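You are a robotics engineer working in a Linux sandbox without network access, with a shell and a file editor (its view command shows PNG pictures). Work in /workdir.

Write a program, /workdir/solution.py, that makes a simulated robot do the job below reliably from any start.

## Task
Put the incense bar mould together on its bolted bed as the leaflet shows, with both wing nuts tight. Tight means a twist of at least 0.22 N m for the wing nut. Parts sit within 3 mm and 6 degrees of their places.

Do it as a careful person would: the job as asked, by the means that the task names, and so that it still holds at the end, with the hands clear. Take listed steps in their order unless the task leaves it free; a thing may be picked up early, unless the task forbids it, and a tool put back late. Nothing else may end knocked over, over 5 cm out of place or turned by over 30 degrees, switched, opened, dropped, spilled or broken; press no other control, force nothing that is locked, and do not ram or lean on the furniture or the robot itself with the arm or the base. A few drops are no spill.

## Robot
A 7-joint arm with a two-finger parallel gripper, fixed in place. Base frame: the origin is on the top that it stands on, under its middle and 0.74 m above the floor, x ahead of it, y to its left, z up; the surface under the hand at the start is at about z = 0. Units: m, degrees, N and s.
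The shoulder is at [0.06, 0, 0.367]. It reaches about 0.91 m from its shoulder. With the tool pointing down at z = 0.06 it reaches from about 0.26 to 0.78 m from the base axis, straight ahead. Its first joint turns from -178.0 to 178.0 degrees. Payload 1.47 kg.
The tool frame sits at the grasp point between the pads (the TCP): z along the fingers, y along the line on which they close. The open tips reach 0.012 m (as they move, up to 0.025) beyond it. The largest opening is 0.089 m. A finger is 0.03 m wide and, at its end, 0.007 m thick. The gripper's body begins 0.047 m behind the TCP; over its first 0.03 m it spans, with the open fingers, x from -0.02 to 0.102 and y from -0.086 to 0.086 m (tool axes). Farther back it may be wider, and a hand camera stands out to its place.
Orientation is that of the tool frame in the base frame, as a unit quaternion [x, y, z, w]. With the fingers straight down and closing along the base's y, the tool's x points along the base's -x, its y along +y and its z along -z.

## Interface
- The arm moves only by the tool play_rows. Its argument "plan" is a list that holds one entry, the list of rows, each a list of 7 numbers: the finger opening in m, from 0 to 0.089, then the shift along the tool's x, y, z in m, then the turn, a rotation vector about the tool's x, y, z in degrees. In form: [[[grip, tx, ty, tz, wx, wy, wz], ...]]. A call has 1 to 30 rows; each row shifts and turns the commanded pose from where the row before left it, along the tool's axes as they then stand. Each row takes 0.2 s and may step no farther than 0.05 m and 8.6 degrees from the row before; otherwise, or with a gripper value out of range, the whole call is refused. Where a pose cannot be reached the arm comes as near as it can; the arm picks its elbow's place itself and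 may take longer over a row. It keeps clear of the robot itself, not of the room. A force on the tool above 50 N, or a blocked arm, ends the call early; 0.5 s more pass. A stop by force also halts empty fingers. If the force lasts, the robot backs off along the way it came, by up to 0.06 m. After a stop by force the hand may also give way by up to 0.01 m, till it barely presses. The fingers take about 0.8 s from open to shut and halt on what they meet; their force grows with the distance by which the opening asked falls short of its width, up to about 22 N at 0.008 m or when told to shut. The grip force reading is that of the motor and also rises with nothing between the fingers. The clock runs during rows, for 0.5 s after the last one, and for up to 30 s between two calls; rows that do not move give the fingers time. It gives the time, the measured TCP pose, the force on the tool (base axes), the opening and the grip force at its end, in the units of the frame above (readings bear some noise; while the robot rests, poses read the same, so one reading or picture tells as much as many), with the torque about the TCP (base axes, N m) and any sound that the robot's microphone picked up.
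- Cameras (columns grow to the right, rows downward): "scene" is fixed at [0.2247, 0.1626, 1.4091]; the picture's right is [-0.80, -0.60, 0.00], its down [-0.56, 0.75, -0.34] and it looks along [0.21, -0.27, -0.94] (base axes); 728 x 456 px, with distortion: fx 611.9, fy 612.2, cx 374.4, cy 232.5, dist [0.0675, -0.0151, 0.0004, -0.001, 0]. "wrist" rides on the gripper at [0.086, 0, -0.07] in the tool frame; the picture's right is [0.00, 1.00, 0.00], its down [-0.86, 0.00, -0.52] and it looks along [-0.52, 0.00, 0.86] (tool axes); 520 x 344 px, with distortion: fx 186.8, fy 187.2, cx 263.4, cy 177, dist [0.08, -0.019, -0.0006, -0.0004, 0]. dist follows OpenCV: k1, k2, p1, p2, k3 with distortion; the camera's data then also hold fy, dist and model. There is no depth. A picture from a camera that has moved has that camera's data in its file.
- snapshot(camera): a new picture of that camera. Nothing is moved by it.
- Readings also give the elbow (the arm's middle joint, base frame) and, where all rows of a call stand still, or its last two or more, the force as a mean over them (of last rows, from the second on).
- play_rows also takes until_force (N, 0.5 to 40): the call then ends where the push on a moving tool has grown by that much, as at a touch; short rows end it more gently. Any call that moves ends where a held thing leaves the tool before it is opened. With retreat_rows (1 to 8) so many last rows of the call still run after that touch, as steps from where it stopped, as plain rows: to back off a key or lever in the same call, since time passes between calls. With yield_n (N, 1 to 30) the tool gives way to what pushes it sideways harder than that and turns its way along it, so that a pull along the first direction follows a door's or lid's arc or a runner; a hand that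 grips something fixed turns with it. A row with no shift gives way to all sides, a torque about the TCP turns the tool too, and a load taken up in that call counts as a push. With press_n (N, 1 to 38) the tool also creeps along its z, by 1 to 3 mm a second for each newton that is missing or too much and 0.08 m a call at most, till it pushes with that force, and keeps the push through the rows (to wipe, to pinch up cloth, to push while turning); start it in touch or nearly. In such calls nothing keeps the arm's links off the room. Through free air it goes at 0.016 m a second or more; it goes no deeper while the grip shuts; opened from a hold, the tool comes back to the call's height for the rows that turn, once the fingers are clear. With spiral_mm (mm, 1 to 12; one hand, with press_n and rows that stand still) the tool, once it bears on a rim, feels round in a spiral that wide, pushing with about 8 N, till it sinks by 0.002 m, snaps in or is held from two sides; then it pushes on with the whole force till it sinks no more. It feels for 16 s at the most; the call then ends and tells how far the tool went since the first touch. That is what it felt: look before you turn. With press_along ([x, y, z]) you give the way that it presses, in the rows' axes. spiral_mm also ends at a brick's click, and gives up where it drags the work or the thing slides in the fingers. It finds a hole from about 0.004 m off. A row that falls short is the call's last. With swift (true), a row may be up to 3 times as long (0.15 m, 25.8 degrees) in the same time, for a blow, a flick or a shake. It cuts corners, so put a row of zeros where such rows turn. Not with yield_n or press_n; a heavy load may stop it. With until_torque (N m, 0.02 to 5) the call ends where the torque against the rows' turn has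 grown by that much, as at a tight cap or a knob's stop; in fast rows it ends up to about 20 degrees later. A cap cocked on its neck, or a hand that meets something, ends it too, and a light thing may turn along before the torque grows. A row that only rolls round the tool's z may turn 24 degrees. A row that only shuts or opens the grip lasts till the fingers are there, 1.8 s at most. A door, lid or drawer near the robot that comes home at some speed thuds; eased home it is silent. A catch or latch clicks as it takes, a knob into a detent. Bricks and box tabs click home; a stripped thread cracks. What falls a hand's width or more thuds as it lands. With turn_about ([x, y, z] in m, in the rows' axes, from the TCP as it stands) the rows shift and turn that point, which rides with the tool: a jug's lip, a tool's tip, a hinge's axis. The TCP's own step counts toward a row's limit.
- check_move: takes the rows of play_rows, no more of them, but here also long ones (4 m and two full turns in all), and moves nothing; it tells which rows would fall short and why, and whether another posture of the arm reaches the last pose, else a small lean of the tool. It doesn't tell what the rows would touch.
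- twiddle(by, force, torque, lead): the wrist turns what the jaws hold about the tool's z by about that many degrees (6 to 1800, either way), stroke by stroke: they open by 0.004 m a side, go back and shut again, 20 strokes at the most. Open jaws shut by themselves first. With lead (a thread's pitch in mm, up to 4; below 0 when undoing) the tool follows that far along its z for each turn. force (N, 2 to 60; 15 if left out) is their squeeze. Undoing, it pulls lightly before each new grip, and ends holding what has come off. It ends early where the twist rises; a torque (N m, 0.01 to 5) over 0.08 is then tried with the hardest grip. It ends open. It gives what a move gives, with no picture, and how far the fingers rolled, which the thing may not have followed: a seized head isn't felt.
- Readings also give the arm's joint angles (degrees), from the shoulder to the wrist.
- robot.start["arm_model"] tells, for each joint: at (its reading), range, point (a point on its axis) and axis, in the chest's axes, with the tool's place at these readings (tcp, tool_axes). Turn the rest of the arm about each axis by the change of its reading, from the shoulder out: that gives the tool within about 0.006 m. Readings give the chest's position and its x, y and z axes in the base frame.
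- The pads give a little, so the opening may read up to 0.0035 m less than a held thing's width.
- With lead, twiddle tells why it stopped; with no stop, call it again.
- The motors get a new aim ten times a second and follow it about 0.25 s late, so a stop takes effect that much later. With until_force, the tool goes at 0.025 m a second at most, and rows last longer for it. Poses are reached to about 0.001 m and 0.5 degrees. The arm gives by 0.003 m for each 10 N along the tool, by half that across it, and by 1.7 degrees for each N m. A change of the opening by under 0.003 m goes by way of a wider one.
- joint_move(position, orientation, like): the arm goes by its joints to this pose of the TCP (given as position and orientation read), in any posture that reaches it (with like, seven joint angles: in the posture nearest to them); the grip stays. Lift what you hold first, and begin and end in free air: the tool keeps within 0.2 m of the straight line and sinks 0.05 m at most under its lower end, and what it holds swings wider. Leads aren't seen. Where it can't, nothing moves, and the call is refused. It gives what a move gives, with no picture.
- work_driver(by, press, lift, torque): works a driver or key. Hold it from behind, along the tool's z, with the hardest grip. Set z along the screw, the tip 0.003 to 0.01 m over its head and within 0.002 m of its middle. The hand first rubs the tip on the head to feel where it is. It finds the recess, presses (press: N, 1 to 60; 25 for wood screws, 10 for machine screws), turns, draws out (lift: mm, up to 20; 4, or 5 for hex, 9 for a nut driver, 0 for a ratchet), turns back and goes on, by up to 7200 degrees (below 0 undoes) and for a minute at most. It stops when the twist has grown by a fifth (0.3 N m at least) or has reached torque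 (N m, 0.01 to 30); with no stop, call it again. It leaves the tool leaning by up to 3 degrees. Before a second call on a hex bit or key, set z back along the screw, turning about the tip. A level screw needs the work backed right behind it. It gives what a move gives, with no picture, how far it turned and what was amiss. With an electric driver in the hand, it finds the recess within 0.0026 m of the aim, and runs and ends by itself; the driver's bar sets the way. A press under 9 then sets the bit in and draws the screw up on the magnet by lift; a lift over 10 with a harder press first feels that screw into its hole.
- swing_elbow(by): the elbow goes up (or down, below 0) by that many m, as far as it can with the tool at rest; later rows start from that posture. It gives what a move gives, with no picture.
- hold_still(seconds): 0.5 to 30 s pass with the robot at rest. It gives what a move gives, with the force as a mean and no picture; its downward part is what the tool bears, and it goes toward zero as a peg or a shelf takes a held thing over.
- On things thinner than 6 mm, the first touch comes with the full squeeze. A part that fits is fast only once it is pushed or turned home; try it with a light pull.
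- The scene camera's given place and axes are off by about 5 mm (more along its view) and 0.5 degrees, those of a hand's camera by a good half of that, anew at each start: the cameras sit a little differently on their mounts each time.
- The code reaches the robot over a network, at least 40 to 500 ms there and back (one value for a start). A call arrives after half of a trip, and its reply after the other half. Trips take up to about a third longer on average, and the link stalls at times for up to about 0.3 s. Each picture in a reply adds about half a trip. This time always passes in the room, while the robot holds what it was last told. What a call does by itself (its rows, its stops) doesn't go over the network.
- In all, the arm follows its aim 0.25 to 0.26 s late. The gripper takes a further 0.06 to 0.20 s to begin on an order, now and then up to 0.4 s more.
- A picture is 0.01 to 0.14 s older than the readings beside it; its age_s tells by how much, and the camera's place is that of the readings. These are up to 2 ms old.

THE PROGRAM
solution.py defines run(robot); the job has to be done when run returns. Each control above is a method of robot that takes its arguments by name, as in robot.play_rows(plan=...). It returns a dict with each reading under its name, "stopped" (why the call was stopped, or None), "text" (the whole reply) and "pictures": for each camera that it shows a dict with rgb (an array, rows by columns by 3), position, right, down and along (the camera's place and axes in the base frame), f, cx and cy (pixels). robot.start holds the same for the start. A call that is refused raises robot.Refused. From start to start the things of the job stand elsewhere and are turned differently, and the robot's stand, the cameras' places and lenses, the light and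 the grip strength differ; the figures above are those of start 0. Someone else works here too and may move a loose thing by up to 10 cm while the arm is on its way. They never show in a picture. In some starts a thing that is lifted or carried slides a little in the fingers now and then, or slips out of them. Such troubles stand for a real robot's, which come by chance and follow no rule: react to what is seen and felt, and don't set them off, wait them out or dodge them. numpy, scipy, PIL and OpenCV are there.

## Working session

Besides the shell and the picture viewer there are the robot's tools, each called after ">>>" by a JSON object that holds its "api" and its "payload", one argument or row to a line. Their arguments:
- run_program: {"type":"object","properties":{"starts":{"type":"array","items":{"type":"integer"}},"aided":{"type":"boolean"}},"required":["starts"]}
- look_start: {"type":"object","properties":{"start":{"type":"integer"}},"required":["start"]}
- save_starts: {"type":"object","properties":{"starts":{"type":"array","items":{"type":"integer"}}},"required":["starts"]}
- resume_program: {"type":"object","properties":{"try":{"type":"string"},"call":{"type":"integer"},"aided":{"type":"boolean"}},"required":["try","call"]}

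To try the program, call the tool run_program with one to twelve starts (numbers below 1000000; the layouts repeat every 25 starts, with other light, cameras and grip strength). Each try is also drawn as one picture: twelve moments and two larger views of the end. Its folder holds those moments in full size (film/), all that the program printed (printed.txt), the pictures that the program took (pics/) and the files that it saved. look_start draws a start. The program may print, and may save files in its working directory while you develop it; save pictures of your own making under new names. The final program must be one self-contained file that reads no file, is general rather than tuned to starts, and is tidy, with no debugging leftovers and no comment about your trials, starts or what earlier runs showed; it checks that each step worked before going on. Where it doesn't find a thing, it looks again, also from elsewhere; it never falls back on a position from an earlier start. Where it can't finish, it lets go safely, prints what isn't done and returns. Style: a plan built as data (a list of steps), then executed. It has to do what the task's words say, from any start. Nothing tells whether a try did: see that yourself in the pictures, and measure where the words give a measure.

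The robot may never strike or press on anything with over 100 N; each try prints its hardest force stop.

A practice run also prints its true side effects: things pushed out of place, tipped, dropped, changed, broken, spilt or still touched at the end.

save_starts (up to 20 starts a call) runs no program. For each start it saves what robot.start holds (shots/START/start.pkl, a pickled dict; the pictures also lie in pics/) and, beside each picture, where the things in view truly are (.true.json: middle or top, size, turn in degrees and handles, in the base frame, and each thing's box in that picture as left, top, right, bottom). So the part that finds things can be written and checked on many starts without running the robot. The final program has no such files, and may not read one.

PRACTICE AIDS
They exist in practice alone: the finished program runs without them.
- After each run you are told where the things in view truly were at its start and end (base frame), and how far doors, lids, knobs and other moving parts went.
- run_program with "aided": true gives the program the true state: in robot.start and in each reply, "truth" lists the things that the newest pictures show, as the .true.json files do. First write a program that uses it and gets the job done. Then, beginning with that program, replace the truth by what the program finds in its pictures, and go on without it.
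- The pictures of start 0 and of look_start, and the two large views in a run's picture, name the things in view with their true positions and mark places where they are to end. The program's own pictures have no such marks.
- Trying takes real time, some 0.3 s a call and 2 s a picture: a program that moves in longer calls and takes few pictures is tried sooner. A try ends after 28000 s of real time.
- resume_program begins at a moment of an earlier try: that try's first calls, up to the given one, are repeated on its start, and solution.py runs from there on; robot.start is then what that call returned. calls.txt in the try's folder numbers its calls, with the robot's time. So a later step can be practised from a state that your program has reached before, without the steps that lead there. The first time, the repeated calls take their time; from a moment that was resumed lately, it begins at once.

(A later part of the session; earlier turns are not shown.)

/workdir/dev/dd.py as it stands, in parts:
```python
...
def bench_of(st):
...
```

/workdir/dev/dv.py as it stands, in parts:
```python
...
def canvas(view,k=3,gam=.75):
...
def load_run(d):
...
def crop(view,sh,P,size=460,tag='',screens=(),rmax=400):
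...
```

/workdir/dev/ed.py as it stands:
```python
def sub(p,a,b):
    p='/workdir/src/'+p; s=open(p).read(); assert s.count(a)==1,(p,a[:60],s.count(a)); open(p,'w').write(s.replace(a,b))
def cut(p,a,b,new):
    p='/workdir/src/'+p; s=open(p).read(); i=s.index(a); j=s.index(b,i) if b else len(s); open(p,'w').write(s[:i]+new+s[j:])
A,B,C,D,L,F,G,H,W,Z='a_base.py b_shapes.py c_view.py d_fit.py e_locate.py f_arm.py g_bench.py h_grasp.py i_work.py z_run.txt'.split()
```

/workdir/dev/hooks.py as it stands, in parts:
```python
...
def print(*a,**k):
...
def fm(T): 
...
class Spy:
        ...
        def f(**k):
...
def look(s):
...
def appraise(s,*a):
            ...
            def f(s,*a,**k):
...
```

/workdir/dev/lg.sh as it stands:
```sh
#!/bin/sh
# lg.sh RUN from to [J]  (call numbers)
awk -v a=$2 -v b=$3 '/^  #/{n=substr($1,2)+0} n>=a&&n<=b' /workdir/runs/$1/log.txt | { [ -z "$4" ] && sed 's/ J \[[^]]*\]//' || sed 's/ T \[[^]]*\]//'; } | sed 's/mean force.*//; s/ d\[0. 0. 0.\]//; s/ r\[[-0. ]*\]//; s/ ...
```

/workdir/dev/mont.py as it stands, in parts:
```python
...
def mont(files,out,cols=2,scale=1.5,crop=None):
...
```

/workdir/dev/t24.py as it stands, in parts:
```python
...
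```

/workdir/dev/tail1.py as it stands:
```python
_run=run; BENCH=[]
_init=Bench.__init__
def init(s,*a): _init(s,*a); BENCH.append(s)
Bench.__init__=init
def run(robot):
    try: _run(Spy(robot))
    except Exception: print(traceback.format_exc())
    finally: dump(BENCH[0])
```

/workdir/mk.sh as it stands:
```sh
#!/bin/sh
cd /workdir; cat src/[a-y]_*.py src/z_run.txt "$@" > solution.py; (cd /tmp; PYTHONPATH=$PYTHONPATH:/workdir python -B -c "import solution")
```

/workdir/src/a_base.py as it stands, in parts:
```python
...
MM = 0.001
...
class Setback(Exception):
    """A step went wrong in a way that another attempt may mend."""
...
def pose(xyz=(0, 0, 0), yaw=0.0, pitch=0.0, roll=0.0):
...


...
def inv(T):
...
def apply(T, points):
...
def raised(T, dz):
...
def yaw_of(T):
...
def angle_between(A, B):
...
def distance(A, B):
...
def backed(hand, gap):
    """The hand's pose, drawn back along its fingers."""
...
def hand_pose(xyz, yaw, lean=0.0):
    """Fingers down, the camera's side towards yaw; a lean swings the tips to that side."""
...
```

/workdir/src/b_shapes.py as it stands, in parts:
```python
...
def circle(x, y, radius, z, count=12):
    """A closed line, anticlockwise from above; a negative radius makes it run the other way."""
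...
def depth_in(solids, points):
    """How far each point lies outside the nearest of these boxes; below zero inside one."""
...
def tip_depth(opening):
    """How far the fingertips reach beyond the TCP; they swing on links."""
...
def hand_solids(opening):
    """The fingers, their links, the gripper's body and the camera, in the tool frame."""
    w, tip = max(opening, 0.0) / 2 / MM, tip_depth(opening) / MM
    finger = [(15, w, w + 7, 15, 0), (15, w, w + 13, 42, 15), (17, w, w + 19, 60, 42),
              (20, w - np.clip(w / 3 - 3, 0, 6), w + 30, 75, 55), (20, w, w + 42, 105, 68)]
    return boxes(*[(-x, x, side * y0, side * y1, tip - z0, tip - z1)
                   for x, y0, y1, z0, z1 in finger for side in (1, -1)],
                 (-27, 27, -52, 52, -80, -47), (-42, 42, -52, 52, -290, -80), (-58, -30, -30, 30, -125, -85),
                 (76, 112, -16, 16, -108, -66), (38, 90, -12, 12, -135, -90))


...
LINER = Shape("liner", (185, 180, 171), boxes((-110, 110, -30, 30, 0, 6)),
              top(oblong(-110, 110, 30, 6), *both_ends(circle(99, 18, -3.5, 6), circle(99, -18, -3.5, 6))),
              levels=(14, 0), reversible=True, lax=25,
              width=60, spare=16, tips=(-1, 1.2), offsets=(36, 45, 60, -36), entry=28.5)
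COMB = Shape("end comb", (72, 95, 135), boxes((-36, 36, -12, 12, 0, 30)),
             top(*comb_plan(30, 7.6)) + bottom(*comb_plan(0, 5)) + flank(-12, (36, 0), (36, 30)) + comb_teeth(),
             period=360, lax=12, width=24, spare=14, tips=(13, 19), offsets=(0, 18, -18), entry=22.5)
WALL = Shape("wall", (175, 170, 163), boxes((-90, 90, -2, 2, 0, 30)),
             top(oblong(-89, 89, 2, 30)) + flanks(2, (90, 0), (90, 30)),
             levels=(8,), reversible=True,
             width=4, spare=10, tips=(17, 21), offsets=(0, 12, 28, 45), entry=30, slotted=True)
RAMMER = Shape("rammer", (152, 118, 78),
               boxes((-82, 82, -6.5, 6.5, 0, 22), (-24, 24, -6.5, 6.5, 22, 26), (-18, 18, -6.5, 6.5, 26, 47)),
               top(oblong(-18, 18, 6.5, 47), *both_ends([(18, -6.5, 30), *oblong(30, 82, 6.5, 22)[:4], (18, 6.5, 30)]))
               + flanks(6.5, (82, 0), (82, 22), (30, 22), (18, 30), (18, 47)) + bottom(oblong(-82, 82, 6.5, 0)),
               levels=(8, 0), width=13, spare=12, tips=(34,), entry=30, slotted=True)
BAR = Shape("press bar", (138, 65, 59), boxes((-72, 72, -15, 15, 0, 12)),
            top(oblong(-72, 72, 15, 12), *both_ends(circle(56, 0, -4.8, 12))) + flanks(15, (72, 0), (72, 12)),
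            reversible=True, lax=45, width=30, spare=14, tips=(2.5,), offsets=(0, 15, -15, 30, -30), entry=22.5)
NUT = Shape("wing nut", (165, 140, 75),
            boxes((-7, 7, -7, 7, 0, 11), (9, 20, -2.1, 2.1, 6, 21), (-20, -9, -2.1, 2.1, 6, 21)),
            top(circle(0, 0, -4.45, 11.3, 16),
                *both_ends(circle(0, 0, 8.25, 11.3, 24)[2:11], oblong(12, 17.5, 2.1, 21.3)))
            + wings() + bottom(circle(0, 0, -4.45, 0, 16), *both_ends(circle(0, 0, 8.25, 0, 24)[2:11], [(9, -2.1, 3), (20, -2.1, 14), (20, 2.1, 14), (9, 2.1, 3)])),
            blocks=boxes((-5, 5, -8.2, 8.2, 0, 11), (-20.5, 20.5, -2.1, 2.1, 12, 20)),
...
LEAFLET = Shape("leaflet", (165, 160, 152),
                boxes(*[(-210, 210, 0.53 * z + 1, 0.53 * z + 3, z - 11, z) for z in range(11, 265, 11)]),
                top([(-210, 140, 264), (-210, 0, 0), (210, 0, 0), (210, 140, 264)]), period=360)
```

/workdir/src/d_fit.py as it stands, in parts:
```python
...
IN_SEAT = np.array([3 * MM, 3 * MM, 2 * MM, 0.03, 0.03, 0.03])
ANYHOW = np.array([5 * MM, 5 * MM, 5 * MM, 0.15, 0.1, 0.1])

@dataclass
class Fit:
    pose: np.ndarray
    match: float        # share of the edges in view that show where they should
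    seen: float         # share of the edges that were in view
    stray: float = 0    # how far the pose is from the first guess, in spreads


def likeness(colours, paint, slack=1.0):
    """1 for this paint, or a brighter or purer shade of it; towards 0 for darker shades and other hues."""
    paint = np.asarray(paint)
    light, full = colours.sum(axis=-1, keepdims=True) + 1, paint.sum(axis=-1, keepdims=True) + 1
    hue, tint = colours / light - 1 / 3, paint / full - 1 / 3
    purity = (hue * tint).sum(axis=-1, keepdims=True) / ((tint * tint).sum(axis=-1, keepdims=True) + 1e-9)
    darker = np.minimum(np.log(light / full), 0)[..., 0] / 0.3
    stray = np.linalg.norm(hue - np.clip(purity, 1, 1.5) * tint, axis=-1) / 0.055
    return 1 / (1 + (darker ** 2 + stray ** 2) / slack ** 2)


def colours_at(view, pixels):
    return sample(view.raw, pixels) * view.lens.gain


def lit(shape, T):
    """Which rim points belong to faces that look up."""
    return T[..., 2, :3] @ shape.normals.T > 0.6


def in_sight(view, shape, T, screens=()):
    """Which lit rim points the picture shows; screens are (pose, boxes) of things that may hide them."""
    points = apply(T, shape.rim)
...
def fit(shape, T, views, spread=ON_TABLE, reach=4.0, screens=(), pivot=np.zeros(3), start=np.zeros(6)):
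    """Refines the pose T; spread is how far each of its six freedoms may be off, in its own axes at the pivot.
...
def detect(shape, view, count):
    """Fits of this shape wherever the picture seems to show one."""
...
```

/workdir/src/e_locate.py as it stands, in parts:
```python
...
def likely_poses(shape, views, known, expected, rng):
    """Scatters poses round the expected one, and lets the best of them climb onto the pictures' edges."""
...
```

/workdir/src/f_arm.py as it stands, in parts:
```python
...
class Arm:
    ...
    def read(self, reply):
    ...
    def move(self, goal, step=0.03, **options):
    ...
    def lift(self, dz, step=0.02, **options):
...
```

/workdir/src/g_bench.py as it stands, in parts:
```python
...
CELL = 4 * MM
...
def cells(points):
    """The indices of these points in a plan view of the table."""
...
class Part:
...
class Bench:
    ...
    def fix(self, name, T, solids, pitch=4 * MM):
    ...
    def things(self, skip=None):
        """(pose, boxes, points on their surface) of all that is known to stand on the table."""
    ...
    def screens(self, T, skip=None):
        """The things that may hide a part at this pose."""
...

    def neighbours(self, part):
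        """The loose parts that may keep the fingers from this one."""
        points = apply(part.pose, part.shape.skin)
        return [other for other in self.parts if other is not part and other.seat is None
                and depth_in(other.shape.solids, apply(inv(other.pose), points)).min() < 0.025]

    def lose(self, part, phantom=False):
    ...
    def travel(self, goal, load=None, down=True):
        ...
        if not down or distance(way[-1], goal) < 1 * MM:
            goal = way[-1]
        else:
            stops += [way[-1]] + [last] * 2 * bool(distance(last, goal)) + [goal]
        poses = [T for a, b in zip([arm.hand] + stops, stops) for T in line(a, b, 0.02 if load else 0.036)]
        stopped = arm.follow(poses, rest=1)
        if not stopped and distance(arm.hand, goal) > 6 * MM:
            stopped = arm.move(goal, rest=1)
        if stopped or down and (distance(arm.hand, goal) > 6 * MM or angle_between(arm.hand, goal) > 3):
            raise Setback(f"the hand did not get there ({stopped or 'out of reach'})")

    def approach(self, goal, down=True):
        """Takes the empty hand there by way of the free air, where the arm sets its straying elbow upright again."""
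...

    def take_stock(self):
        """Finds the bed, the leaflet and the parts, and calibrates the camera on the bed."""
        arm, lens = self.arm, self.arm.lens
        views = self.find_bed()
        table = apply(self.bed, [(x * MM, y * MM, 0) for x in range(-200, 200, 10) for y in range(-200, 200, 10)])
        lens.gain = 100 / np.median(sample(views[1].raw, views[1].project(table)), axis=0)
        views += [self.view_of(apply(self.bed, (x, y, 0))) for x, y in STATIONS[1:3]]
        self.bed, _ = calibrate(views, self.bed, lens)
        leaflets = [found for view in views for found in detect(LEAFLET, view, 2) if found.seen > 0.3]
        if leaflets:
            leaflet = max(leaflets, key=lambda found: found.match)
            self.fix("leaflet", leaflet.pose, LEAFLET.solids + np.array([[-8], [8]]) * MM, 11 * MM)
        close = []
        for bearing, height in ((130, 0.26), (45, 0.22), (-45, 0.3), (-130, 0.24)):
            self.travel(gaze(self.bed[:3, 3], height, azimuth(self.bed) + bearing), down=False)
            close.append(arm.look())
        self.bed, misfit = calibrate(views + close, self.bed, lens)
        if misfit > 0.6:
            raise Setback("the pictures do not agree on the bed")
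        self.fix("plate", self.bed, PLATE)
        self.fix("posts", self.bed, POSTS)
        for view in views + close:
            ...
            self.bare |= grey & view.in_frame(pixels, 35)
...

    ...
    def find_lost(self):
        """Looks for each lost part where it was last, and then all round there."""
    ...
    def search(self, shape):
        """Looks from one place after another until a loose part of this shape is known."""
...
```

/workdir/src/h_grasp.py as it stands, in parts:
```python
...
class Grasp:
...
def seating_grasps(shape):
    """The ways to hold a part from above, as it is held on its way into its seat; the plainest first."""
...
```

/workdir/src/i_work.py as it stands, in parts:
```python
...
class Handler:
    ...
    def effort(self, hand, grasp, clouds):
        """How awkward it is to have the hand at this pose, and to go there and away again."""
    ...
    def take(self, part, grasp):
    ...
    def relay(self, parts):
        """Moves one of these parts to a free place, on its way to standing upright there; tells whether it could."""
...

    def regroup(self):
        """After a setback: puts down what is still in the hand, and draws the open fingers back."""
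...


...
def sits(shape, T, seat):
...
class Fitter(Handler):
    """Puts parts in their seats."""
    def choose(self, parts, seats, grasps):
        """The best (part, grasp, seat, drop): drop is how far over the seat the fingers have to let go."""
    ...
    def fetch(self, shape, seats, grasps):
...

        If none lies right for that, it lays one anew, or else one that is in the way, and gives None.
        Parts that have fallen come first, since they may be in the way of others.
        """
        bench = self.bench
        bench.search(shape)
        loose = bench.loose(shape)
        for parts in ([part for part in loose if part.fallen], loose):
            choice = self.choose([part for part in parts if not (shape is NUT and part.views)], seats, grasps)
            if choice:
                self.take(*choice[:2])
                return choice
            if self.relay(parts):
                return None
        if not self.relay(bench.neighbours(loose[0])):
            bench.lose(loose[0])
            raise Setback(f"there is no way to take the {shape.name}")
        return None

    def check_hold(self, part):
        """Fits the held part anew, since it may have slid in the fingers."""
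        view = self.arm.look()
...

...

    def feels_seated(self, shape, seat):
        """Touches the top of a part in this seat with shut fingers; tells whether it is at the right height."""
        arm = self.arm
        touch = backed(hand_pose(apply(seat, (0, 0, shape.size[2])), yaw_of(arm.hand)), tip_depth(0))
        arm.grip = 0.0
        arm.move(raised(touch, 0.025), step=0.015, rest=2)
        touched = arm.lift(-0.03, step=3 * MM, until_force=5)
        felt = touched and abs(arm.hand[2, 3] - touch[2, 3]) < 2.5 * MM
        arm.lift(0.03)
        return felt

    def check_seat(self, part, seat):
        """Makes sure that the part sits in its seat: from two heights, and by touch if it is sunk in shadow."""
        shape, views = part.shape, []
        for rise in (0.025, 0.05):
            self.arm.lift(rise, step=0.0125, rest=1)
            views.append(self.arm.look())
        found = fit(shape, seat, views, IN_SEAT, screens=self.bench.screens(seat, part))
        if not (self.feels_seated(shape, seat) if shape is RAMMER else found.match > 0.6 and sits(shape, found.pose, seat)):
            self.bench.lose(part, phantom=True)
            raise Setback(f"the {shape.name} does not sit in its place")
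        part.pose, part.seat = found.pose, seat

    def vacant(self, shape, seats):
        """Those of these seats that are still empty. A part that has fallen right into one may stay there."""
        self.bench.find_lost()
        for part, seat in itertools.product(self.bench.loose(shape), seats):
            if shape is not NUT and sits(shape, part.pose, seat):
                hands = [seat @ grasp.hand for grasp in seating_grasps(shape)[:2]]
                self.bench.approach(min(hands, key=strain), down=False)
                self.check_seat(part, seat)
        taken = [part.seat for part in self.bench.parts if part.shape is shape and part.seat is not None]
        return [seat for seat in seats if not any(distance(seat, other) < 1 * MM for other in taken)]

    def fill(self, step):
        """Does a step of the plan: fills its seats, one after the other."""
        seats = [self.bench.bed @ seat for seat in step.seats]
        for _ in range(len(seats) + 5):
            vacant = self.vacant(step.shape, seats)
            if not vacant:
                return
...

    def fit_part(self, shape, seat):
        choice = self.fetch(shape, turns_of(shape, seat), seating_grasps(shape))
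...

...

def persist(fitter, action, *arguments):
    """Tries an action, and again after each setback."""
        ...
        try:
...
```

```bash
cd /workdir && cat > dev/t30.py <<'EOF'
exec(open('/workdir/dev/dd.py').read())
import re
name=sys.argv[1]
for d in sorted(sum((glob.glob('/workdir/runs/'+p+'_*') for p in sys.argv[2:]),[])):
    st=pickle.load(open(d+'/views.pkl','rb'))[0]; out=[]; cur=None
    for l in open(d+'/log.txt'):
        if l.startswith('  at '): g=re.search(r'grasp \[([^]]*)\]',l)[1].split(); new=True
        m=re.search(r'#(\d+).* p \[([^]]*)\]',l)
        if m: p=np.array(m[2].split(),float); n=m[1]
        if l.startswith('lower '): cur=l[6:].strip()
        if l.startswith('enter '): cur=l[6:].strip()
        if ('-> lower' in l or '-> enter False' in l) and cur==name:
            q=apply(inv(st['bed']),p*MM)/MM
            out.append(('\n   g%s/%s '%(g[0],g[2]) if new else '')+'%s(%.1f %.1f %.1f)%s'%(l.split()[1][0],*q,'' if 'True' in l else 'F#'+n)); new=False
    print(d[-13:],*out)
EOF
python dev/t30.py wall 021
```

```text
s/021_start26 
   g-0./42.2 l(-1.2 -8.9 63.5)F#142 l(-2.4 -9.0 63.2)F#153 l(-0.4 -9.0 63.2)F#164 l(-1.0 -10.0 63.4)F#177 e(-2.9 -7.6 86.1)F#184 l(-2.1 -8.4 62.9)F#195 l(0.7 -9.5 64.0)F#207 
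   g-0./42.2 l(-1.5 -8.1 62.9) 
   g-0./46.2 l(-1.9 9.0 66.8) 
   g-45./46.2 l(44.4 -26.6 64.8) 
   g-45./46.2 l(44.5 26.7 63.8)
s/021_start29 
   g0./42.2 l(-0.2 -9.1 62.5) 
   g0./46.2 l(0.2 8.6 63.8) 
   g-45./42.2 l(44.6 -27.0 60.6) 
   g42.4/49.2 l(43.0 26.0 67.3)
s/021_start30 
   g-0./42.2 l(-0.4 -10.0 62.7) 
   g-0./46.2 l(-1.1 7.6 63.9) 
   g-45./42.2 e(41.6 -26.3 91.9)F#166 l(44.6 -28.1 60.1) 
   g-45./46.2 l(43.7 26.2 64.0)
s/021_start32 
   g0./42.2 l(-1.8 -8.9 64.1)F#169 l(-0.3 -9.5 64.5)F#180 l(-2.4 -8.3 64.0) 
   g0./46.2 l(-1.9 9.2 64.4) 
   g45./42.2 l(44.5 -27.3 60.5) 
   g45./42.2 l(45.1 27.5 61.8)
s/021_start34 
   g0./42.2 l(1.0 -7.8 61.5) 
   g0./46.2 l(-0.7 10.1 64.2) 
   g45./42.2 l(44.2 -26.6 61.4) 
   g45./42.2 l(44.6 27.6 59.9)
s/021_start36 
   g0./42.2 l(-0.8 -9.6 63.2)F#188 l(-0.5 -8.7 63.5)F#199 l(-1.5 -8.8 62.8)F#213 l(-1.5 -8.4 63.3)F#227 l(-0.2 -9.5 63.0)F#238 l(1.3 -9.8 63.7)F#250 l(-1.5 -7.7 63.1)F#262 
   g0./42.2 l(1.6 -9.1 63.1) 
   g0./46.2 l(1.4 9.2 64.1) 
   g45./42.2 l(45.3 -26.8 60.1) 
   g45./42.2 l(44.4 27.1 60.6)
s/021_start38 
   g-0./42.2 l(-0.3 -9.9 64.1) 
   g-0./42.2 l(-0.8 8.5 63.9) 
   g-45./42.2 l(43.4 -27.4 64.9)F#172 l(43.5 -28.0 60.7) 
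   g45./42.2 l(44.3 25.1 65.2)F#315 l(44.9 26.1 61.2)
s/021_start43 
   g-0./42.2 l(-2.0 -7.8 63.6) 
   g-0./46.2 l(-1.1 9.7 65.8) 
   g-28./42.2 l(25.7 -26.6 61.2) 
   g-42.4/49.2 e(35.9 28.9 99.1)F#236 l(39.8 27.7 67.3)
```

```bash
cd /workdir && f(){ dev/lg.sh $1 $2 $3 $4| cut -c1-170 | grep -v -e '^choose' -e 'drop None' -e '^relay' -e 'relay False'; }; f 021_start36 83 88 J; f 021_start36 676 760 | grep -v '^ #'; f 021_start29 360 372 | grep -v '^ #';  f 021_start32 1 40 | grep -v '^ #'
```

```text
 #83 t207 n4 d[ -4.7 0. -17.4] UF15 p [318.1 27.2 55.9] F [0.8, 0.4, -1.4] w72.1 J [ 6 13 2 159 -32 22 -15]
put_down end comb
 #84 t218 n30 d[217.8 -71.1 -16.7] r[-14.7 53.2 10.1] p [430.5 279.5 89.9] F [1.0, 0.5, -0.8] w72.1 J [ -5 29 38 139 -156 26 125]
 #85 t221 n13 d[ 45.9 -106.9 74.6] r[10.1 23.1 8.1] p [421.6 398.3 84.4] F [-0.1, -0.4, -0.9] w72.1 J [ -25 70 59 134 -176 48 110] out of reach, : row 9 (row 9: joint 5 a
 #86 t222 n2 d[-10.3 -19.8 18.6] r[2. 3.1 1.3] p [421.4 401.3 82.4] F [-0.5, -0.5, -0.1] w72.1 J [ -31 82 62 134 -175 49 97] out of reach, : row 1 (row 1: joint 5 at its 
PRINT #86 Setback: the hand did not get there (out of reach).
regroup
 #87 t223 n2 p [421.1 401.6 82.4] F [-1.1, -0.3, -1.6] w72.1 J [ -31 82 62 134 -175 49 97] 
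put_down end comb
 #88 t230 n9 d[-33.1 -19.1 -24.3] r[19.4 3.6 -8.6] p [385. 380.4 66.3] F [0.4, -0.3, -1.8] w72.1 J [ -47 100 58 127 -175 19 63]
 fit check_seat wing nut [676, 678] m0.89 s1.00 moved [-0.1 -0.3 0. ] [ 0.3 -2.2 0.4]
 check_seat TRUE-belief [ 1.2 -0.1 0.3] tilt 0 (belief 2.2)
 drop 0.0 cpu 0.0
grip wing nut
 at [290. -14. -0.] grasp [ 0. 0. 38.2] [180. 0. 0.] w4+14 lean 0 span/roll [174. 50.]
 fit check_place wing nut [682] m0.03 s0.98 moved [-5.4 -2.8 0. ] [ 0. -0. -0.4]
 fit check_place wing nut [682] m0.02 s0.98 moved [-4.4 -2.9 0. ] [ 0. -0. -0.1]
PRINT #682 Setback: the wing nut is not where it was.
regroup
recover wing nut [290. -14. -0.] [687, 689, 691] True m0.99 cpu 5 [-209. 9. 6.] up [-0.3 1. -0. ] TRUE-belief [-1.8 0.8 0.4] tilt 90 (belief 90.0)
grip wing nut
 at [273. -26. 7.] grasp [-3.1 29.4 5.5] [ -29.6 110.4 -110.4] w11+12 lean 14 span/roll [177. -61.]
 fit check_place wing nut [687, 689, 691, 695] m0.94 s1.00 moved [-0.2 1.2 -0.2] [ 0.9 -0.1 -0.3]
 fit check_place wing nut [695] m0.85 s0.91 moved [0.1 0.1 0. ] [-0.2 0.1 -0. ]
 fit check_place wing nut [687, 689, 691, 695, 697] m0.91 s1.00 moved [-0.3 0. 0. ] [ 0.1 0.5 -0.1]
 fit check_place wing nut [697] m0.76 s0.84 moved [0. 0. 0.1] [-0.1 0.2 -0.1]
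put_down wing nut
let_go wing nut
 -> relay True
recover wing nut [408. 317. 11.] [712, 714, 716] True m1.00 cpu 7 [131. 154. 7.] up [ 0.3 -1. -0. ] TRUE-belief [-0.1 -0.5 0.1] tilt 90 (belief 90.0)
grip wing nut
 at [411. 318. 8.] grasp [ 4.9 -17.1 24.5] [-57.3 -76.2 -57.3] w41+12 lean 0 span/roll [393. 130.]
 fit check_place wing nut [712, 714, 716, 720] m0.99 s1.00 moved [ 0.3 -0.8 -0.1] [-2.3 -0.7 -1.1]
 fit check_place wing nut [720] m1.00 s1.00 moved [ 0. 0. -0.1] [ 0.2 0. -0. ]
 fit check_place wing nut [712, 714, 716, 720, 722] m0.98 s1.00 moved [ 0.2 -0.7 0.1] [-2. -0.7 -0.4]
 fit check_place wing nut [722] m0.99 s1.00 moved [ 0.1 -0.1 -0.2] [ 0.2 -0. 0. ]
put_down wing nut
let_go wing nut
 -> relay True
recover wing nut [426. 432. 4.] [737, 739, 741] True m0.98 cpu 7 [221. 224. -0.] up [ 0. -0. 1.] snap TRUE-belief [-0.4 0.9 0.5] tilt 0 (belief 0.0)
 drop 0.0 cpu 0.0
grip wing nut
 at [424. 430. -0.] grasp [ 0. 0. 38.2] [180. 0. 0.] w4+14 lean 0 span/roll [495. 109.]
 fit check_place wing nut [745] m0.96 s1.00 moved [-0.4 -0. -0. ] [ 0. -0. 0.1]
 fit check_place wing nut [745] m0.96 s1.00 moved [-0.4 -0. -0. ] [ 0. -0. 0.1]
 fit check_place wing nut [747] m0.01 s0.85 moved [-4.7 2.3 0. ] [-0. -0. -0.1]
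 fit check_place wing nut [747] m0.01 s0.82 moved [-1.1 3.1 0. ] [ 0. 0. -0.3]
PRINT #747 Setback: the wing nut is not where it was.
regroup
recover wing nut [424. 431. 0.] [752, 754, 756] True m1.00 cpu 7 [122. 243. -0.] up [0. 0. 1.] snap TRUE-belief [ 0.6 -0.7 0.5] tilt 0 (belief 0.0)
 drop 0.0 cpu 0.0
grip wing nut
 at [342. 374. -0.] grasp [ 0. 0. 38.2] [180. 0. 0.] w4+14 lean 0 span/roll [401. -65.]
 fit check_place wing nut [760] m0.93 s0.98 moved [-0.4 -0.3 -0. ] [ 0. -0. 0.3]
 fit check_place wing nut [760] m0.93 s0.98 moved [-0.4 -0.3 -0. ] [ 0. -0. 0.3]
 fit check_place wing nut [364] m0.93 s0.98 moved [-0.4 0.2 -0. ] [0. 0. 1.2]
 fit check_place wing nut [364] m0.93 s0.98 moved [-0.4 0.2 -0. ] [0. 0. 1.2]
 fit check_place wing nut [366] m0.00 s0.83 moved [-2.5 -3.5 0. ] [ 0. 0. -0.3]
 fit check_place wing nut [366] m0.01 s0.86 moved [-4.2 -3. 0. ] [ 0. -0. -0.1]
PRINT #366 Setback: the wing nut is not where it was.
regroup
 drop 2.0 cpu 5.2
grip liner
 at [ 67. -424. 14.] grasp [45. 0. 20.1] [180. 0. 0.] w60+16 lean 0 span/roll [362. -83.]
 fit check_place liner [26] m0.97 s1.00 moved [-0. -1. -0.] [ 0. -0. -0.1]
 fit check_place liner [26] m0.97 s1.00 moved [-0. -1. -0.] [ 0. -0. -0.1]
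 fit check_place liner [28] m0.90 s1.00 moved [ 0.1 0.2 -0. ] [ 0. -0. 0.]
 fit check_place liner [28] m0.90 s1.00 moved [ 0.1 0.2 -0. ] [ 0. -0. 0.]
insert liner
 fit check_hold liner [39] m0.99 s0.91 moved [-0.8 -0.3 -0.8] [-0. 0.1 0.2]
 check_hold TRUE-belief [-1.4 -0.1 0.6] tilt 0 (belief 0.6)
enter liner
 fit check_hold liner [41] m0.99 s0.91 moved [-0.8 -0.3 -0.9] [-0.1 0.1 0.2]
 check_hold TRUE-belief [-0.9 0.4 1. ] tilt 1 (belief 0.4)
```

```bash
cd /workdir && cat > /tmp/t.py <<'EOF'
exec(open('/workdir/dev/dd.py').read())
st,V,FITS=load_run('021_start34')
name,T,vs,s,P=[l for l in st['locs'] if l[0]=='rammer'][0]
b=bench_of(s); views=[V[n] for n in vs]; sh=RAMMER
for Q in (T,P):
    m,p=b.appraise(sh,Q,views); f=fit(sh,p.pose,views,ANYHOW,2.5,b.screens(Q))
    pts=apply(p.pose,sh.skin); depth=np.min([pts[:,2]]+[depth_in(so,apply(inv(pl),pts)) for pl,so,_ in b.things()],axis=0)
    print(m,f.match,f.seen,fm(inv(b.bed)@p.pose),np.mean(depth<-2.5e-3),np.mean(depth<-1.5e-3),depth.min())
G=list(likely_poses(sh,views,b.parts,T,b.rng))
for m,p in sorted((b.appraise(sh,Q,views) for Q in G),key=lambda x:-x[0])[:8]: print('%.2f'%m,fm(inv(b.bed)@p.pose))
mont([crop(v,sh,T,440,'',b.screens(T)) for v in views],'/tmp/m.png',3,1)
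EOF
python /tmp/t.py; cat dev/t26.py
```

```text
0.9511872397403616 0.9501930307042366 0.7179962894248609 [ -0.1 -18.8  16.2] [-0. -0. -0.] 0.0 0.15537190082644628 -0.001980284990657116
0.799674419533998 0.8885209442125456 0.6168831168831169 [ -0.  -19.5  39.2] [-176.2    0.1   -0.2] 0.09421487603305785 0.1628099173553719 -0.006394180758575556
0.95 [ -0.1 -18.8  16.2] [-0. -0. -0.]
0.95 [ -0.1 -18.8  16.2] [-0. -0. -0.]
0.95 [ -0.1 -18.8  16.2] [-0.  -0.  -0.1]
0.95 [ -0.1 -18.8  16.2] [-0.  -0.  -0.1]
0.95 [ -0.1 -18.8  16.2] [-0. -0. -0.]
0.95 [ -0.1 -18.8  16.2] [-0. -0. -0.]
0.94 [ -0.1 -18.8  16.2] [-0.  -0.  -0.1]
0.94 [ -0.1 -18.8  16.2] [-0.  -0.  -0.1]
exec(open('/workdir/dev/t24.py').read().split("\nif __name__")[0])
D=[x for x in load_drops() if x['name'] in sys.argv[1].split(',') or x['id'] in sys.argv[1].split(',')]
for x in D:
    b=bench_of(x['st']); sh=x['shape']; t0=time.time(); V=x['V']
    C=sorted([b.appraise(sh,T,V) for T in likely_poses(sh,V,b.parts,x['pose'],np.random.default_rng(0))],key=lambda c:-c[0]); t1=time.time()
    E=[err(x,p.pose) for s,p in C]; ok=[k for k,e in enumerate(E) if e[0]<5 and abs(e[1])<30]
    print(x['id'],sh.name[:4],'t%d'%x['truth']['tilt'],'%.0fs'%(t1-t0),'%.2f e%.1f %.0f'%(C[0][0],*E[0]),'' if C[0][1].views else 'snap',('| ok #%d %.2f e%.1f %.0f'%(ok[0],C[ok[0]][0],*E[ok[0]])) if ok and ok[0] else '' if ok else '| NONE',flush=True)
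```

View /tmp/m.png

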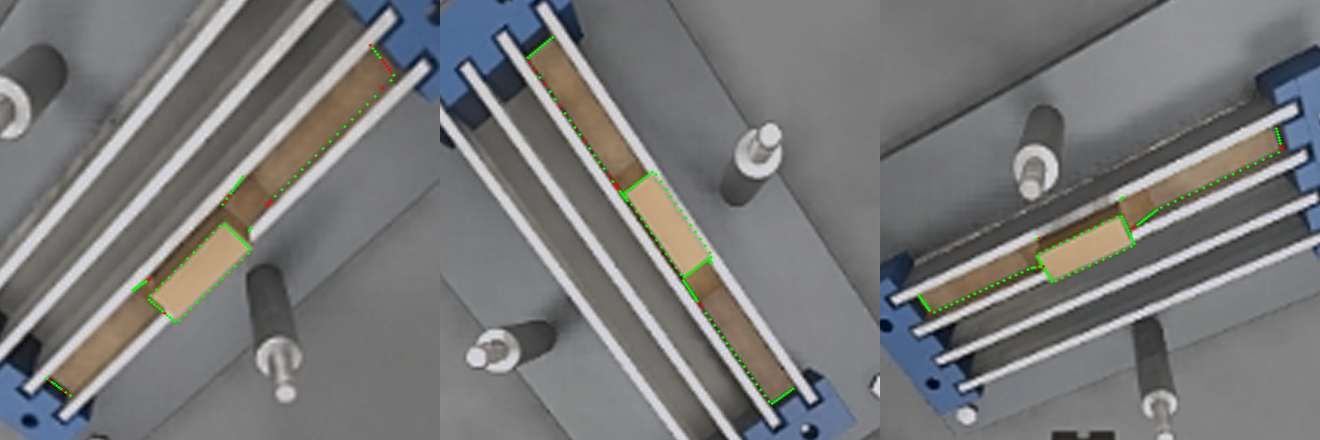

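```bash
cd /workdir && cat > /tmp/e1.py <<'EOF'
exec(open('/workdir/dev/ed.py').read())
sub(B,"(20, w - np.clip(w / 3 - 3, 0, 6), w + 30, 75, 55), (20, w, w + 42, 105, 68)]","(20, w - np.clip(w / 3 - 3, 0, 6), w + 30, 75, 55), (20, w, w + 42, 105, 59)]")
cut(W,'    def feels_seated(self','    def fit_part(self','''    def feels_seated(self, shape, seat):
        """Touches the top of a part in this seat with shut fingers; tells whether it is at the right height."""
        arm = self.arm
        touch = backed(hand_pose(apply(seat, (0, 0, shape.size[2])), yaw_of(arm.hand)), tip_depth(0))
        arm.grip = 0.0
        arm.move(raised(touch, 0.035), step=0.015, rest=3)
        arm.lift(-0.045, step=4 * MM, until_force=4)
        height = arm.hand[2, 3] - touch[2, 3]
        arm.lift(0.03)
        return abs(height) < 2.8 * MM

    def check_seat(self, part, seat):
        """Makes sure that the part sits in its seat: from two heights, or by touch if it is sunk between walls."""
        shape, views = part.shape, []
        for rise in (0.025, 0.05):
            self.arm.lift(rise, step=0.0125, rest=1)
            views.append(self.arm.look())
        found = fit(shape, seat, views, IN_SEAT, screens=self.bench.screens(seat, part))
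        seen = found.match > 0.6 and sits(shape, found.pose, seat)
        if not (self.feels_seated(shape, seat) if shape is RAMMER else seen):
            self.bench.lose(part, phantom=part.fallen)
            raise Setback(f"the {shape.name} does not sit in its place")
        part.pose, part.seat = found.pose if seen else seat, seat

    def filled(self, shape, seat):
        """Whether this seat has its part. One that has fallen right into it may stay there."""
        self.bench.find_lost()
        for part in self.bench.loose(shape):
            if shape is not NUT and sits(shape, part.pose, seat):
                hands = [seat @ grasp.hand for grasp in seating_grasps(shape)[:2]]
                self.bench.approach(min(hands, key=strain), down=False)
                self.check_seat(part, seat)
        return any(part.seat is not None and distance(part.seat, seat) < 1 * MM for part in self.bench.parts)

    def fill(self, step):
        """Does a step of the plan. A part that lies badly takes several rounds."""
        seat = self.bench.bed @ step.seat
        for _ in range(6):
            if self.filled(step.shape, seat):
                return
            step.method(self, step.shape, seat)
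        raise Setback(f"the {step.shape.name} does not come to stand upright")

''')
cut(W,'''        bench = self.bench
        bench.search(shape)''','    def check_hold(self','''        bench = self.bench
        bench.search(shape)
        loose = bench.loose(shape)
        fallen = [part for part in loose if part.fallen]
        for parts in (fallen,) if any(map(bench.on_bed, fallen)) else (fallen, loose):
            choice = self.choose([part for part in parts if not (shape is NUT and part.views)], seats, grasps)
            if choice:
                self.take(*choice[:2])
                return choice
            if self.relay(parts):
                return None
        hemmed = max(loose, key=bench.on_bed)
        if not self.relay(bench.neighbours(hemmed)):
            self.drag(hemmed)
        return None

''')
sub(W,"If none lies right for that, it lays one anew, or else one that is in the way, and gives None.","If none lies right for that, it lays one anew or makes room round it, and gives None.")
sub(W,'''    def regroup(self):''','''    def drag(self, part):
        """Presses the shut fingertips on a part that cannot be gripped, and draws it towards free room."""
        arm, bench = self.arm, self.bench
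        points, relief = apply(part.pose, part.shape.skin), bench.relief(part)
        room = np.minimum(ndimage.distance_transform_edt(relief == 0) * CELL, 0.03)
        clouds, tips, ways = bench.clouds(part.pose, part), Grasp(None, 0, 0, 0), [(np.inf, None, None)]
        for offset, yaw in itertools.product((0, 0.25, -0.25), range(0, 360, 30)):
            spot = apply(part.pose, part.shape.middle + [offset * part.shape.size[0], 0, 0])
            spot[2] = points[np.linalg.norm(points[:, :2] - spot[:2], axis=1) < 0.012, 2].max()
            hand = backed(hand_pose(spot + [0, 0, 2 * MM], yaw), tip_depth(0))
            start = 12 * abs(offset) + self.effort(hand, tips, clouds)
            for shift in circle(0, 0, 0.04, 0)[1:] if start < np.inf else ():
                rubs = [np.mean(relief[cells(points + share * shift)] > spot[2] - 2 * MM) for share in (0.3, 0.6, 1)]
                cost = start + 40 * sum(rubs) - room[cells(points + shift)].mean() / (2 * MM)
                ways.append((cost + self.effort(pose(shift) @ hand, tips, clouds), hand, shift))
        _, hand, shift = min(ways, key=lambda way: way[0])
        if hand is not None:
            arm.grip = 0.0
            self.failed.append(pose(shift) @ hand)
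            bench.approach(raised(hand, 0.015))
            if arm.lift(-0.026, step=2 * MM, until_force=3):
                arm.move(pose(shift) @ arm.hand, step=4 * MM, press_n=4)
            arm.lift(0.04)
        bench.lose(part, phantom=hand is None)

    def regroup(self):''')
sub(G,'''    def neighbours(self, part):''','''    def on_bed(self, part):
        """Whether some of this part lies over the place of the mould."""
        x, y, _ = abs(apply(inv(self.bed) @ part.pose, part.shape.skin)).T
        return bool(((x < 0.11) & (y < 0.04)).any())

    def neighbours(self, part):''')
sub(G,'''        if stopped or down and (distance(arm.hand, goal) > 6 * MM or angle_between(arm.hand, goal) > 3):
            raise''','''        exact = distance(arm.hand, goal) < 6 * MM and angle_between(arm.hand, goal) < 3
        if stopped and "robot's body" not in stopped or (down or load) and not exact:
            raise''')
cut(W,'@dataclass\nclass Step:','def persist(','''@dataclass
class Step:
    title: str
    shape: Shape
    seat: np.ndarray
    method: callable = Fitter.fit_part


def seat_at(x, y, z, yaw=0):
    """A pose on the bed, whose origin is under its middle and whose x runs along it."""
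    return pose(np.array([x, y, z]) * MM, yaw)


PLAN = [Step("liner on the pins", LINER, seat_at(0, 0, 12)),
        Step("first end comb, teeth inwards", COMB, seat_at(95, 0, 18, 90)),
        Step("second end comb, teeth inwards", COMB, seat_at(-95, 0, 18, -90)),
        Step("first wall in its slots", WALL, seat_at(0, -9, 18)),
        Step("second wall in its slots", WALL, seat_at(0, 9, 18)),
        Step("third wall in its slots", WALL, seat_at(0, -27, 18)),
        Step("fourth wall in its slots", WALL, seat_at(0, 27, 18)),
        Step("first rammer between the walls", RAMMER, seat_at(0, -18, 18)),
        Step("second rammer between the walls", RAMMER, seat_at(0, 18, 18)),
        Step("third rammer between the walls", RAMMER, seat_at(0, 0, 18)),
        Step("press bar on the studs", BAR, seat_at(0, 0, 75.7, 90)),
        Step("first wing nut, tight", NUT, seat_at(0, 56, 87.7), Fitter.fit_nut),
        Step("second wing nut, tight", NUT, seat_at(0, -56, 87.7), Fitter.fit_nut)]
ATTEMPTS = 10


''')
EOF
python /tmp/e1.py; cat > /tmp/t.py <<'EOF'
exec(open('/workdir/dev/dd.py').read())
for d in sorted(glob.glob('/workdir/runs/016_*')+glob.glob('/workdir/runs/02*')):
    st=pickle.load(open(d+'/views.pkl','rb'))[0]
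    L=st['fixtures'].get('leaflet'); print(d[-11:],None if L is None else fm(inv(st['bed'])@L[0]))
st,V,F=load_run('016_start23'); vs=list(V.values())[:4]
for v in vs: print([(round(f.match,2),round(f.seen,2)) for f in detect(LEAFLET,v,2)])
mont([canvas(v,1) for v in vs],'/tmp/m.png',2,1)
EOF
python /tmp/t.py
```

```text
016_start15 [  -0.9 -221.3   -0.5] [  0.  -0. 180.]
016_start16 [  -0.6 -220.4   -0.4] [  0.  -0. 180.]
016_start17 [  -0.8 -221.3   -0.3] [  -0.     0.  -179.9]
016_start18 [  -1.3 -220.7    0.2] [  -0.    0. -180.]
016_start19 [  -1.9 -220.7    0.1] [  0.  -0. 180.]
016_start20 [   1.2 -221.5    0.2] [   0.    -0.  -179.9]
016_start21 [  -2.  -222.2   -0.1] [  0.   -0.  179.9]
016_start22 [   3.8 -222.1    0.3] [  -0.    -0.  -179.6]
016_start23 None
016_start24 [   0.7 -222.9   -0.7] [   0.    0. -180.]
020_start10 None
020_start11 [ -58.3 -207.7   -0.4] [  -0.     0.  -178.9]
020_start13 [  -0.1 -222.2    0.5] [  -0.     0.  -179.9]
/020_start5 [  -1.7 -220.8   -0.3] [  0.  -0. 180.]
/020_start7 [   0.3 -222.7   -0.3] [  -0.    -0.  -179.8]
/020_start8 [ -34.6 -217.9    0. ] [  -0.    0. -179.]
021_start26 [  -3.2 -222.8    0.1] [  0.   -0.  179.9]
021_start29 [  -0.8 -221.5   -0.4] [  0.   -0.  179.9]
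021_start30 [  -1.6 -221.6   -0.8] [  0.   -0.  179.9]
021_start32 [  -1.5 -222.9    0.9] [  -0.    -0.  -179.8]
021_start34 [   5.9 -215.8   -1.8] [ -0.   -0.  179.4]
021_start36 [ -57.2 -207.3   -0.4] [  -0.     0.  -178.9]
021_start38 [  -0.6 -222.4    0.3] [  -0.    -0.  -179.9]
021_start43 [  -1.3 -222.2    0.4] [  -0.   -0. -180.]
[]
[]
[]
[]
```

View /tmp/m.png

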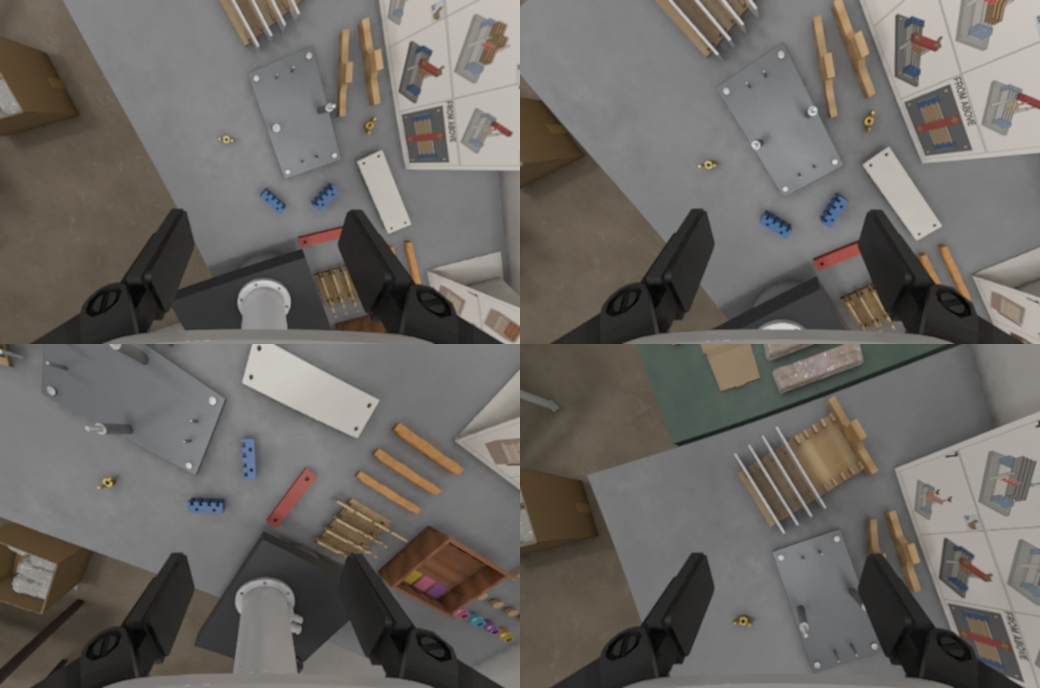

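```bash
cd /workdir && cat > /tmp/e1.py <<'EOF'
exec(open('/workdir/dev/ed.py').read())
cut(G,'        leaflets = [found','        close = []','        self.find_leaflet(views)\n')
sub(G,'''    def take_stock(self):''','''    def find_leaflet(self, views):
        """Adds the leaflet, which is tall enough to be in the arm's way. It is sought along both sides of the bed."""
        guesses = [self.bed @ pose(yaw=yaw) @ pose((0, y, 0)) for yaw in (0, 180) for y in np.arange(0.16, 0.3, 0.015)]
        guesses += [found.pose for view in views for found in detect(LEAFLET, view, 2)]
        best = max((fit(LEAFLET, T, views, reach=5) for T in guesses), key=lambda found: found.match * (found.seen > 0.3))
        if best.match > 0.6 and best.seen > 0.3:
            self.fix("leaflet", best.pose, LEAFLET.solids + np.array([[-8], [8]]) * MM, 11 * MM)

    def take_stock(self):''')
EOF
python /tmp/e1.py; cat > /tmp/t.py <<'EOF'
exec(open('/workdir/dev/dd.py').read())
import time
for d in sorted(glob.glob('/workdir/runs/016_*')+glob.glob('/workdir/runs/017_*')+glob.glob('/workdir/runs/02*')):
    st,V,F=load_run(d.split('/')[-1]); views=list(V.values())[:4]; t=time.time()
    guesses = [st['bed'] @ pose(yaw=yaw) @ pose((0, y, 0)) for yaw in (0, 180) for y in np.arange(0.16, 0.3, 0.015)]
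    guesses += [found.pose for view in views for found in detect(LEAFLET, view, 2)]
    fs=sorted((fit(LEAFLET, T, views, reach=5) for T in guesses), key=lambda found: -found.match * (found.seen > 0.3))
    o=[f for f in fs if distance(f.pose,fs[0].pose)>.01][0]
    print(d[-11:],'%.2f %.2f'%(fs[0].match,fs[0].seen),fm(inv(st['bed'])@fs[0].pose),'next %.2f'%o.match,'%.0fs'%(time.time()-t))
EOF
python /tmp/t.py
```

```text
016_start15 1.00 0.74 [  -0.5 -221.5    0. ] [  0.  -0. 180.] next 0.69 7s
016_start16 1.00 0.74 [  -0.4 -221.9   -0.4] [  0.   -0.  179.9] next 0.61 7s
016_start17 0.98 0.71 [  -0.5 -222.1    0. ] [  -0.   -0. -180.] next 0.62 7s
016_start18 0.99 0.71 [  -0.4 -221.2    0.2] [  0.  -0. 180.] next 0.62 8s
016_start19 0.98 0.71 [  -0.6 -221.1    0.1] [  0.  -0. 180.] next 0.57 7s
016_start20 0.94 0.82 [  -0.1 -220.7    0.2] [  -0.     0.  -179.9] next 0.56 7s
016_start21 0.99 0.72 [  -0.7 -222.     0. ] [  -0.    0. -180.] next 0.61 7s
016_start22 0.90 0.81 [   0.  -221.     0.3] [  -0.    -0.  -179.9] next 0.32 6s
016_start23 0.99 0.74 [  -0.4 -221.6    0. ] [  -0.    0. -180.] next 0.42 5s
016_start24 0.82 0.60 [   0.8 -220.3    0. ] [  0.  -0. 180.] next 0.39 6s
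017_start10 0.79 0.81 [   8.5 -212.4    0. ] [  -0.     0.  -179.8] next 0.29 6s
017_start11 0.66 0.88 [ -58.8 -207.8   -0.4] [  -0.     0.  -178.9] next 0.35 6s
/017_start2 1.00 0.74 [  -0.6 -221.9    0. ] [  -0.    0. -180.] next 0.49 6s
017_start20 0.92 0.82 [  -0.2 -220.5    0.7] [  -0.     0.  -179.9] next 0.56 6s
/017_start5 1.00 0.74 [  -0.2 -221.1    0. ] [  0.   -0.  179.9] next 0.72 6s
/017_start8 1.00 0.71 [ -34.2 -216.9    0.3] [  -0.    -0.  -179.1] next 0.68 7s
020_start10 0.75 0.81 [   8.7 -212.7    0. ] [  -0.     0.  -179.8] next 0.34 6s
020_start11 0.63 0.88 [ -59.1 -208.    -0.4] [  -0.     0.  -178.9] next 0.34 6s
020_start13 0.98 0.71 [  -0.5 -221.7    0.5] [  0.   0. 180.] next 0.57 7s
/020_start5 1.00 0.74 [  -0.3 -221.2    0. ] [  0.  -0. 180.] next 0.53 6s
/020_start7 0.96 0.70 [  -0.7 -222.1    0. ] [  0.   0. 180.] next 0.23 6s
/020_start8 1.00 0.71 [ -34.3 -217.4    0.1] [  -0.    -0.  -179.1] next 0.68 6s
021_start26 1.00 0.58 [  -0.8 -221.6    0. ] [  0.   -0.  179.9] next 0.53 7s
021_start29 1.00 0.72 [  -0.6 -222.5    0. ] [  0.  -0. 180.] next 0.60 6s
021_start30 1.00 0.74 [  -0.8 -221.7    0. ] [  0.  -0. 180.] next 0.63 6s
021_start32 0.97 0.69 [  -0.7 -221.1    0.9] [  0.   0. 180.] next 0.42 6s
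021_start34 0.72 0.81 [   1.9 -214.5    0. ] [  0.    0.  179.2] next 0.35 6s
021_start36 0.63 0.87 [ -58.8 -207.9   -0.4] [  -0.     0.  -178.9] next 0.35 6s
021_start38 0.98 0.69 [  -0.8 -221.5    0.3] [  0.   0. 180.] next 0.57 6s
021_start43 0.98 0.72 [  -0.4 -221.4    0.4] [  0.   0. 180.] next 0.61 7s
```

```bash
cd /workdir && sed -i 's/if best.match > 0.6 and best.seen > 0.3:/if best.match > 0.5 and best.seen > 0.3:/' src/g_bench.py && cat > /tmp/t.py <<'EOF'
exec(open('/workdir/dev/dd.py').read())
# offline check of drag planning and flat wall grasps on start 13's state
st,V,FITS=load_run('020_start13')
b=bench_of(st)
class A: 
    hand=hand_pose((.4,-.1,.3),0); grip=0
    def lift(s,*a,**k): print('lift',a); return 1
    def move(s,g,**k): print('move',fm(g@inv(s.hand)))
a=A(); b.arm=a; h=Fitter(a,b)
def appr(g): print('approach',g[:3,3],yaw_of(g)); a.hand=g
b.approach=appr
for name,T,vs,s,P in st['locs']:
    if name=='wall' and P is not None and abs(P[0,3]-.61)<.03: Q=P
p=Part(WALL,Q,True); b.parts=[x for x in b.parts if x.shape is not WALL or distance(x.pose,Q)>.02]+[p]; print(Q,fm(b.fixtures['rack'][0]))
import time; t=time.time(); h.drag(p); print(time.time()-t)
EOF
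python /tmp/t.py; ./mk.sh dev/hooks.py dev/force.py dev/tail1.py; python -c "import solution"
```

```text
[[-0.9834  0.0475  0.175   0.6085]
 [ 0.1813  0.2578  0.949  -0.0922]
 [ 0.      0.965  -0.2621  0.0095]
 [ 0.      0.      0.      1.    ]] [ 595.9 -155.5    0. ] [  0.    0.  169.3]
approach [ 0.6111 -0.0779  0.0523] 89.99999999999999
lift (-0.026,)
move [ 20.  -34.6   0. ] [0. 0. 0.]
lift (0.04,)
1.9309804439544678
```

```bash
cd /workdir && cat >> /tmp/t.py <<'EOF'
r=b.relief(); im=np.clip(r*4000,0,255).astype(np.uint8)[150:360,100:300]; cv2.imwrite('/tmp/m.png',cv2.resize(im,None,fx=4,fy=4,interpolation=0))
print([(x.shape.name,np.round(x.pose[:3,3]*1000)) for x in b.parts])
EOF
python /tmp/t.py | tail -1
```

```text
[('end comb', array([ 239., -269.,   18.])), ('wall', array([ 333., -278.,   17.])), ('wall', array([ 334., -262.,   17.])), ('rammer', array([ 659., -464.,   -0.])), ('rammer', array([ 354., -383.,   -0.])), ('rammer', array([ 451., -122.,   -0.])), ('press bar', array([  88., -178.,   -0.])), ('wing nut', array([ 162., -326.,   -0.])), ('wing nut', array([ 355., -442.,   -0.])), ('liner', array([ 335., -270.,   12.])), ('end comb', array([ 429., -270.,   17.])), ('wall', array([343., -55.,   2.]))]
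```

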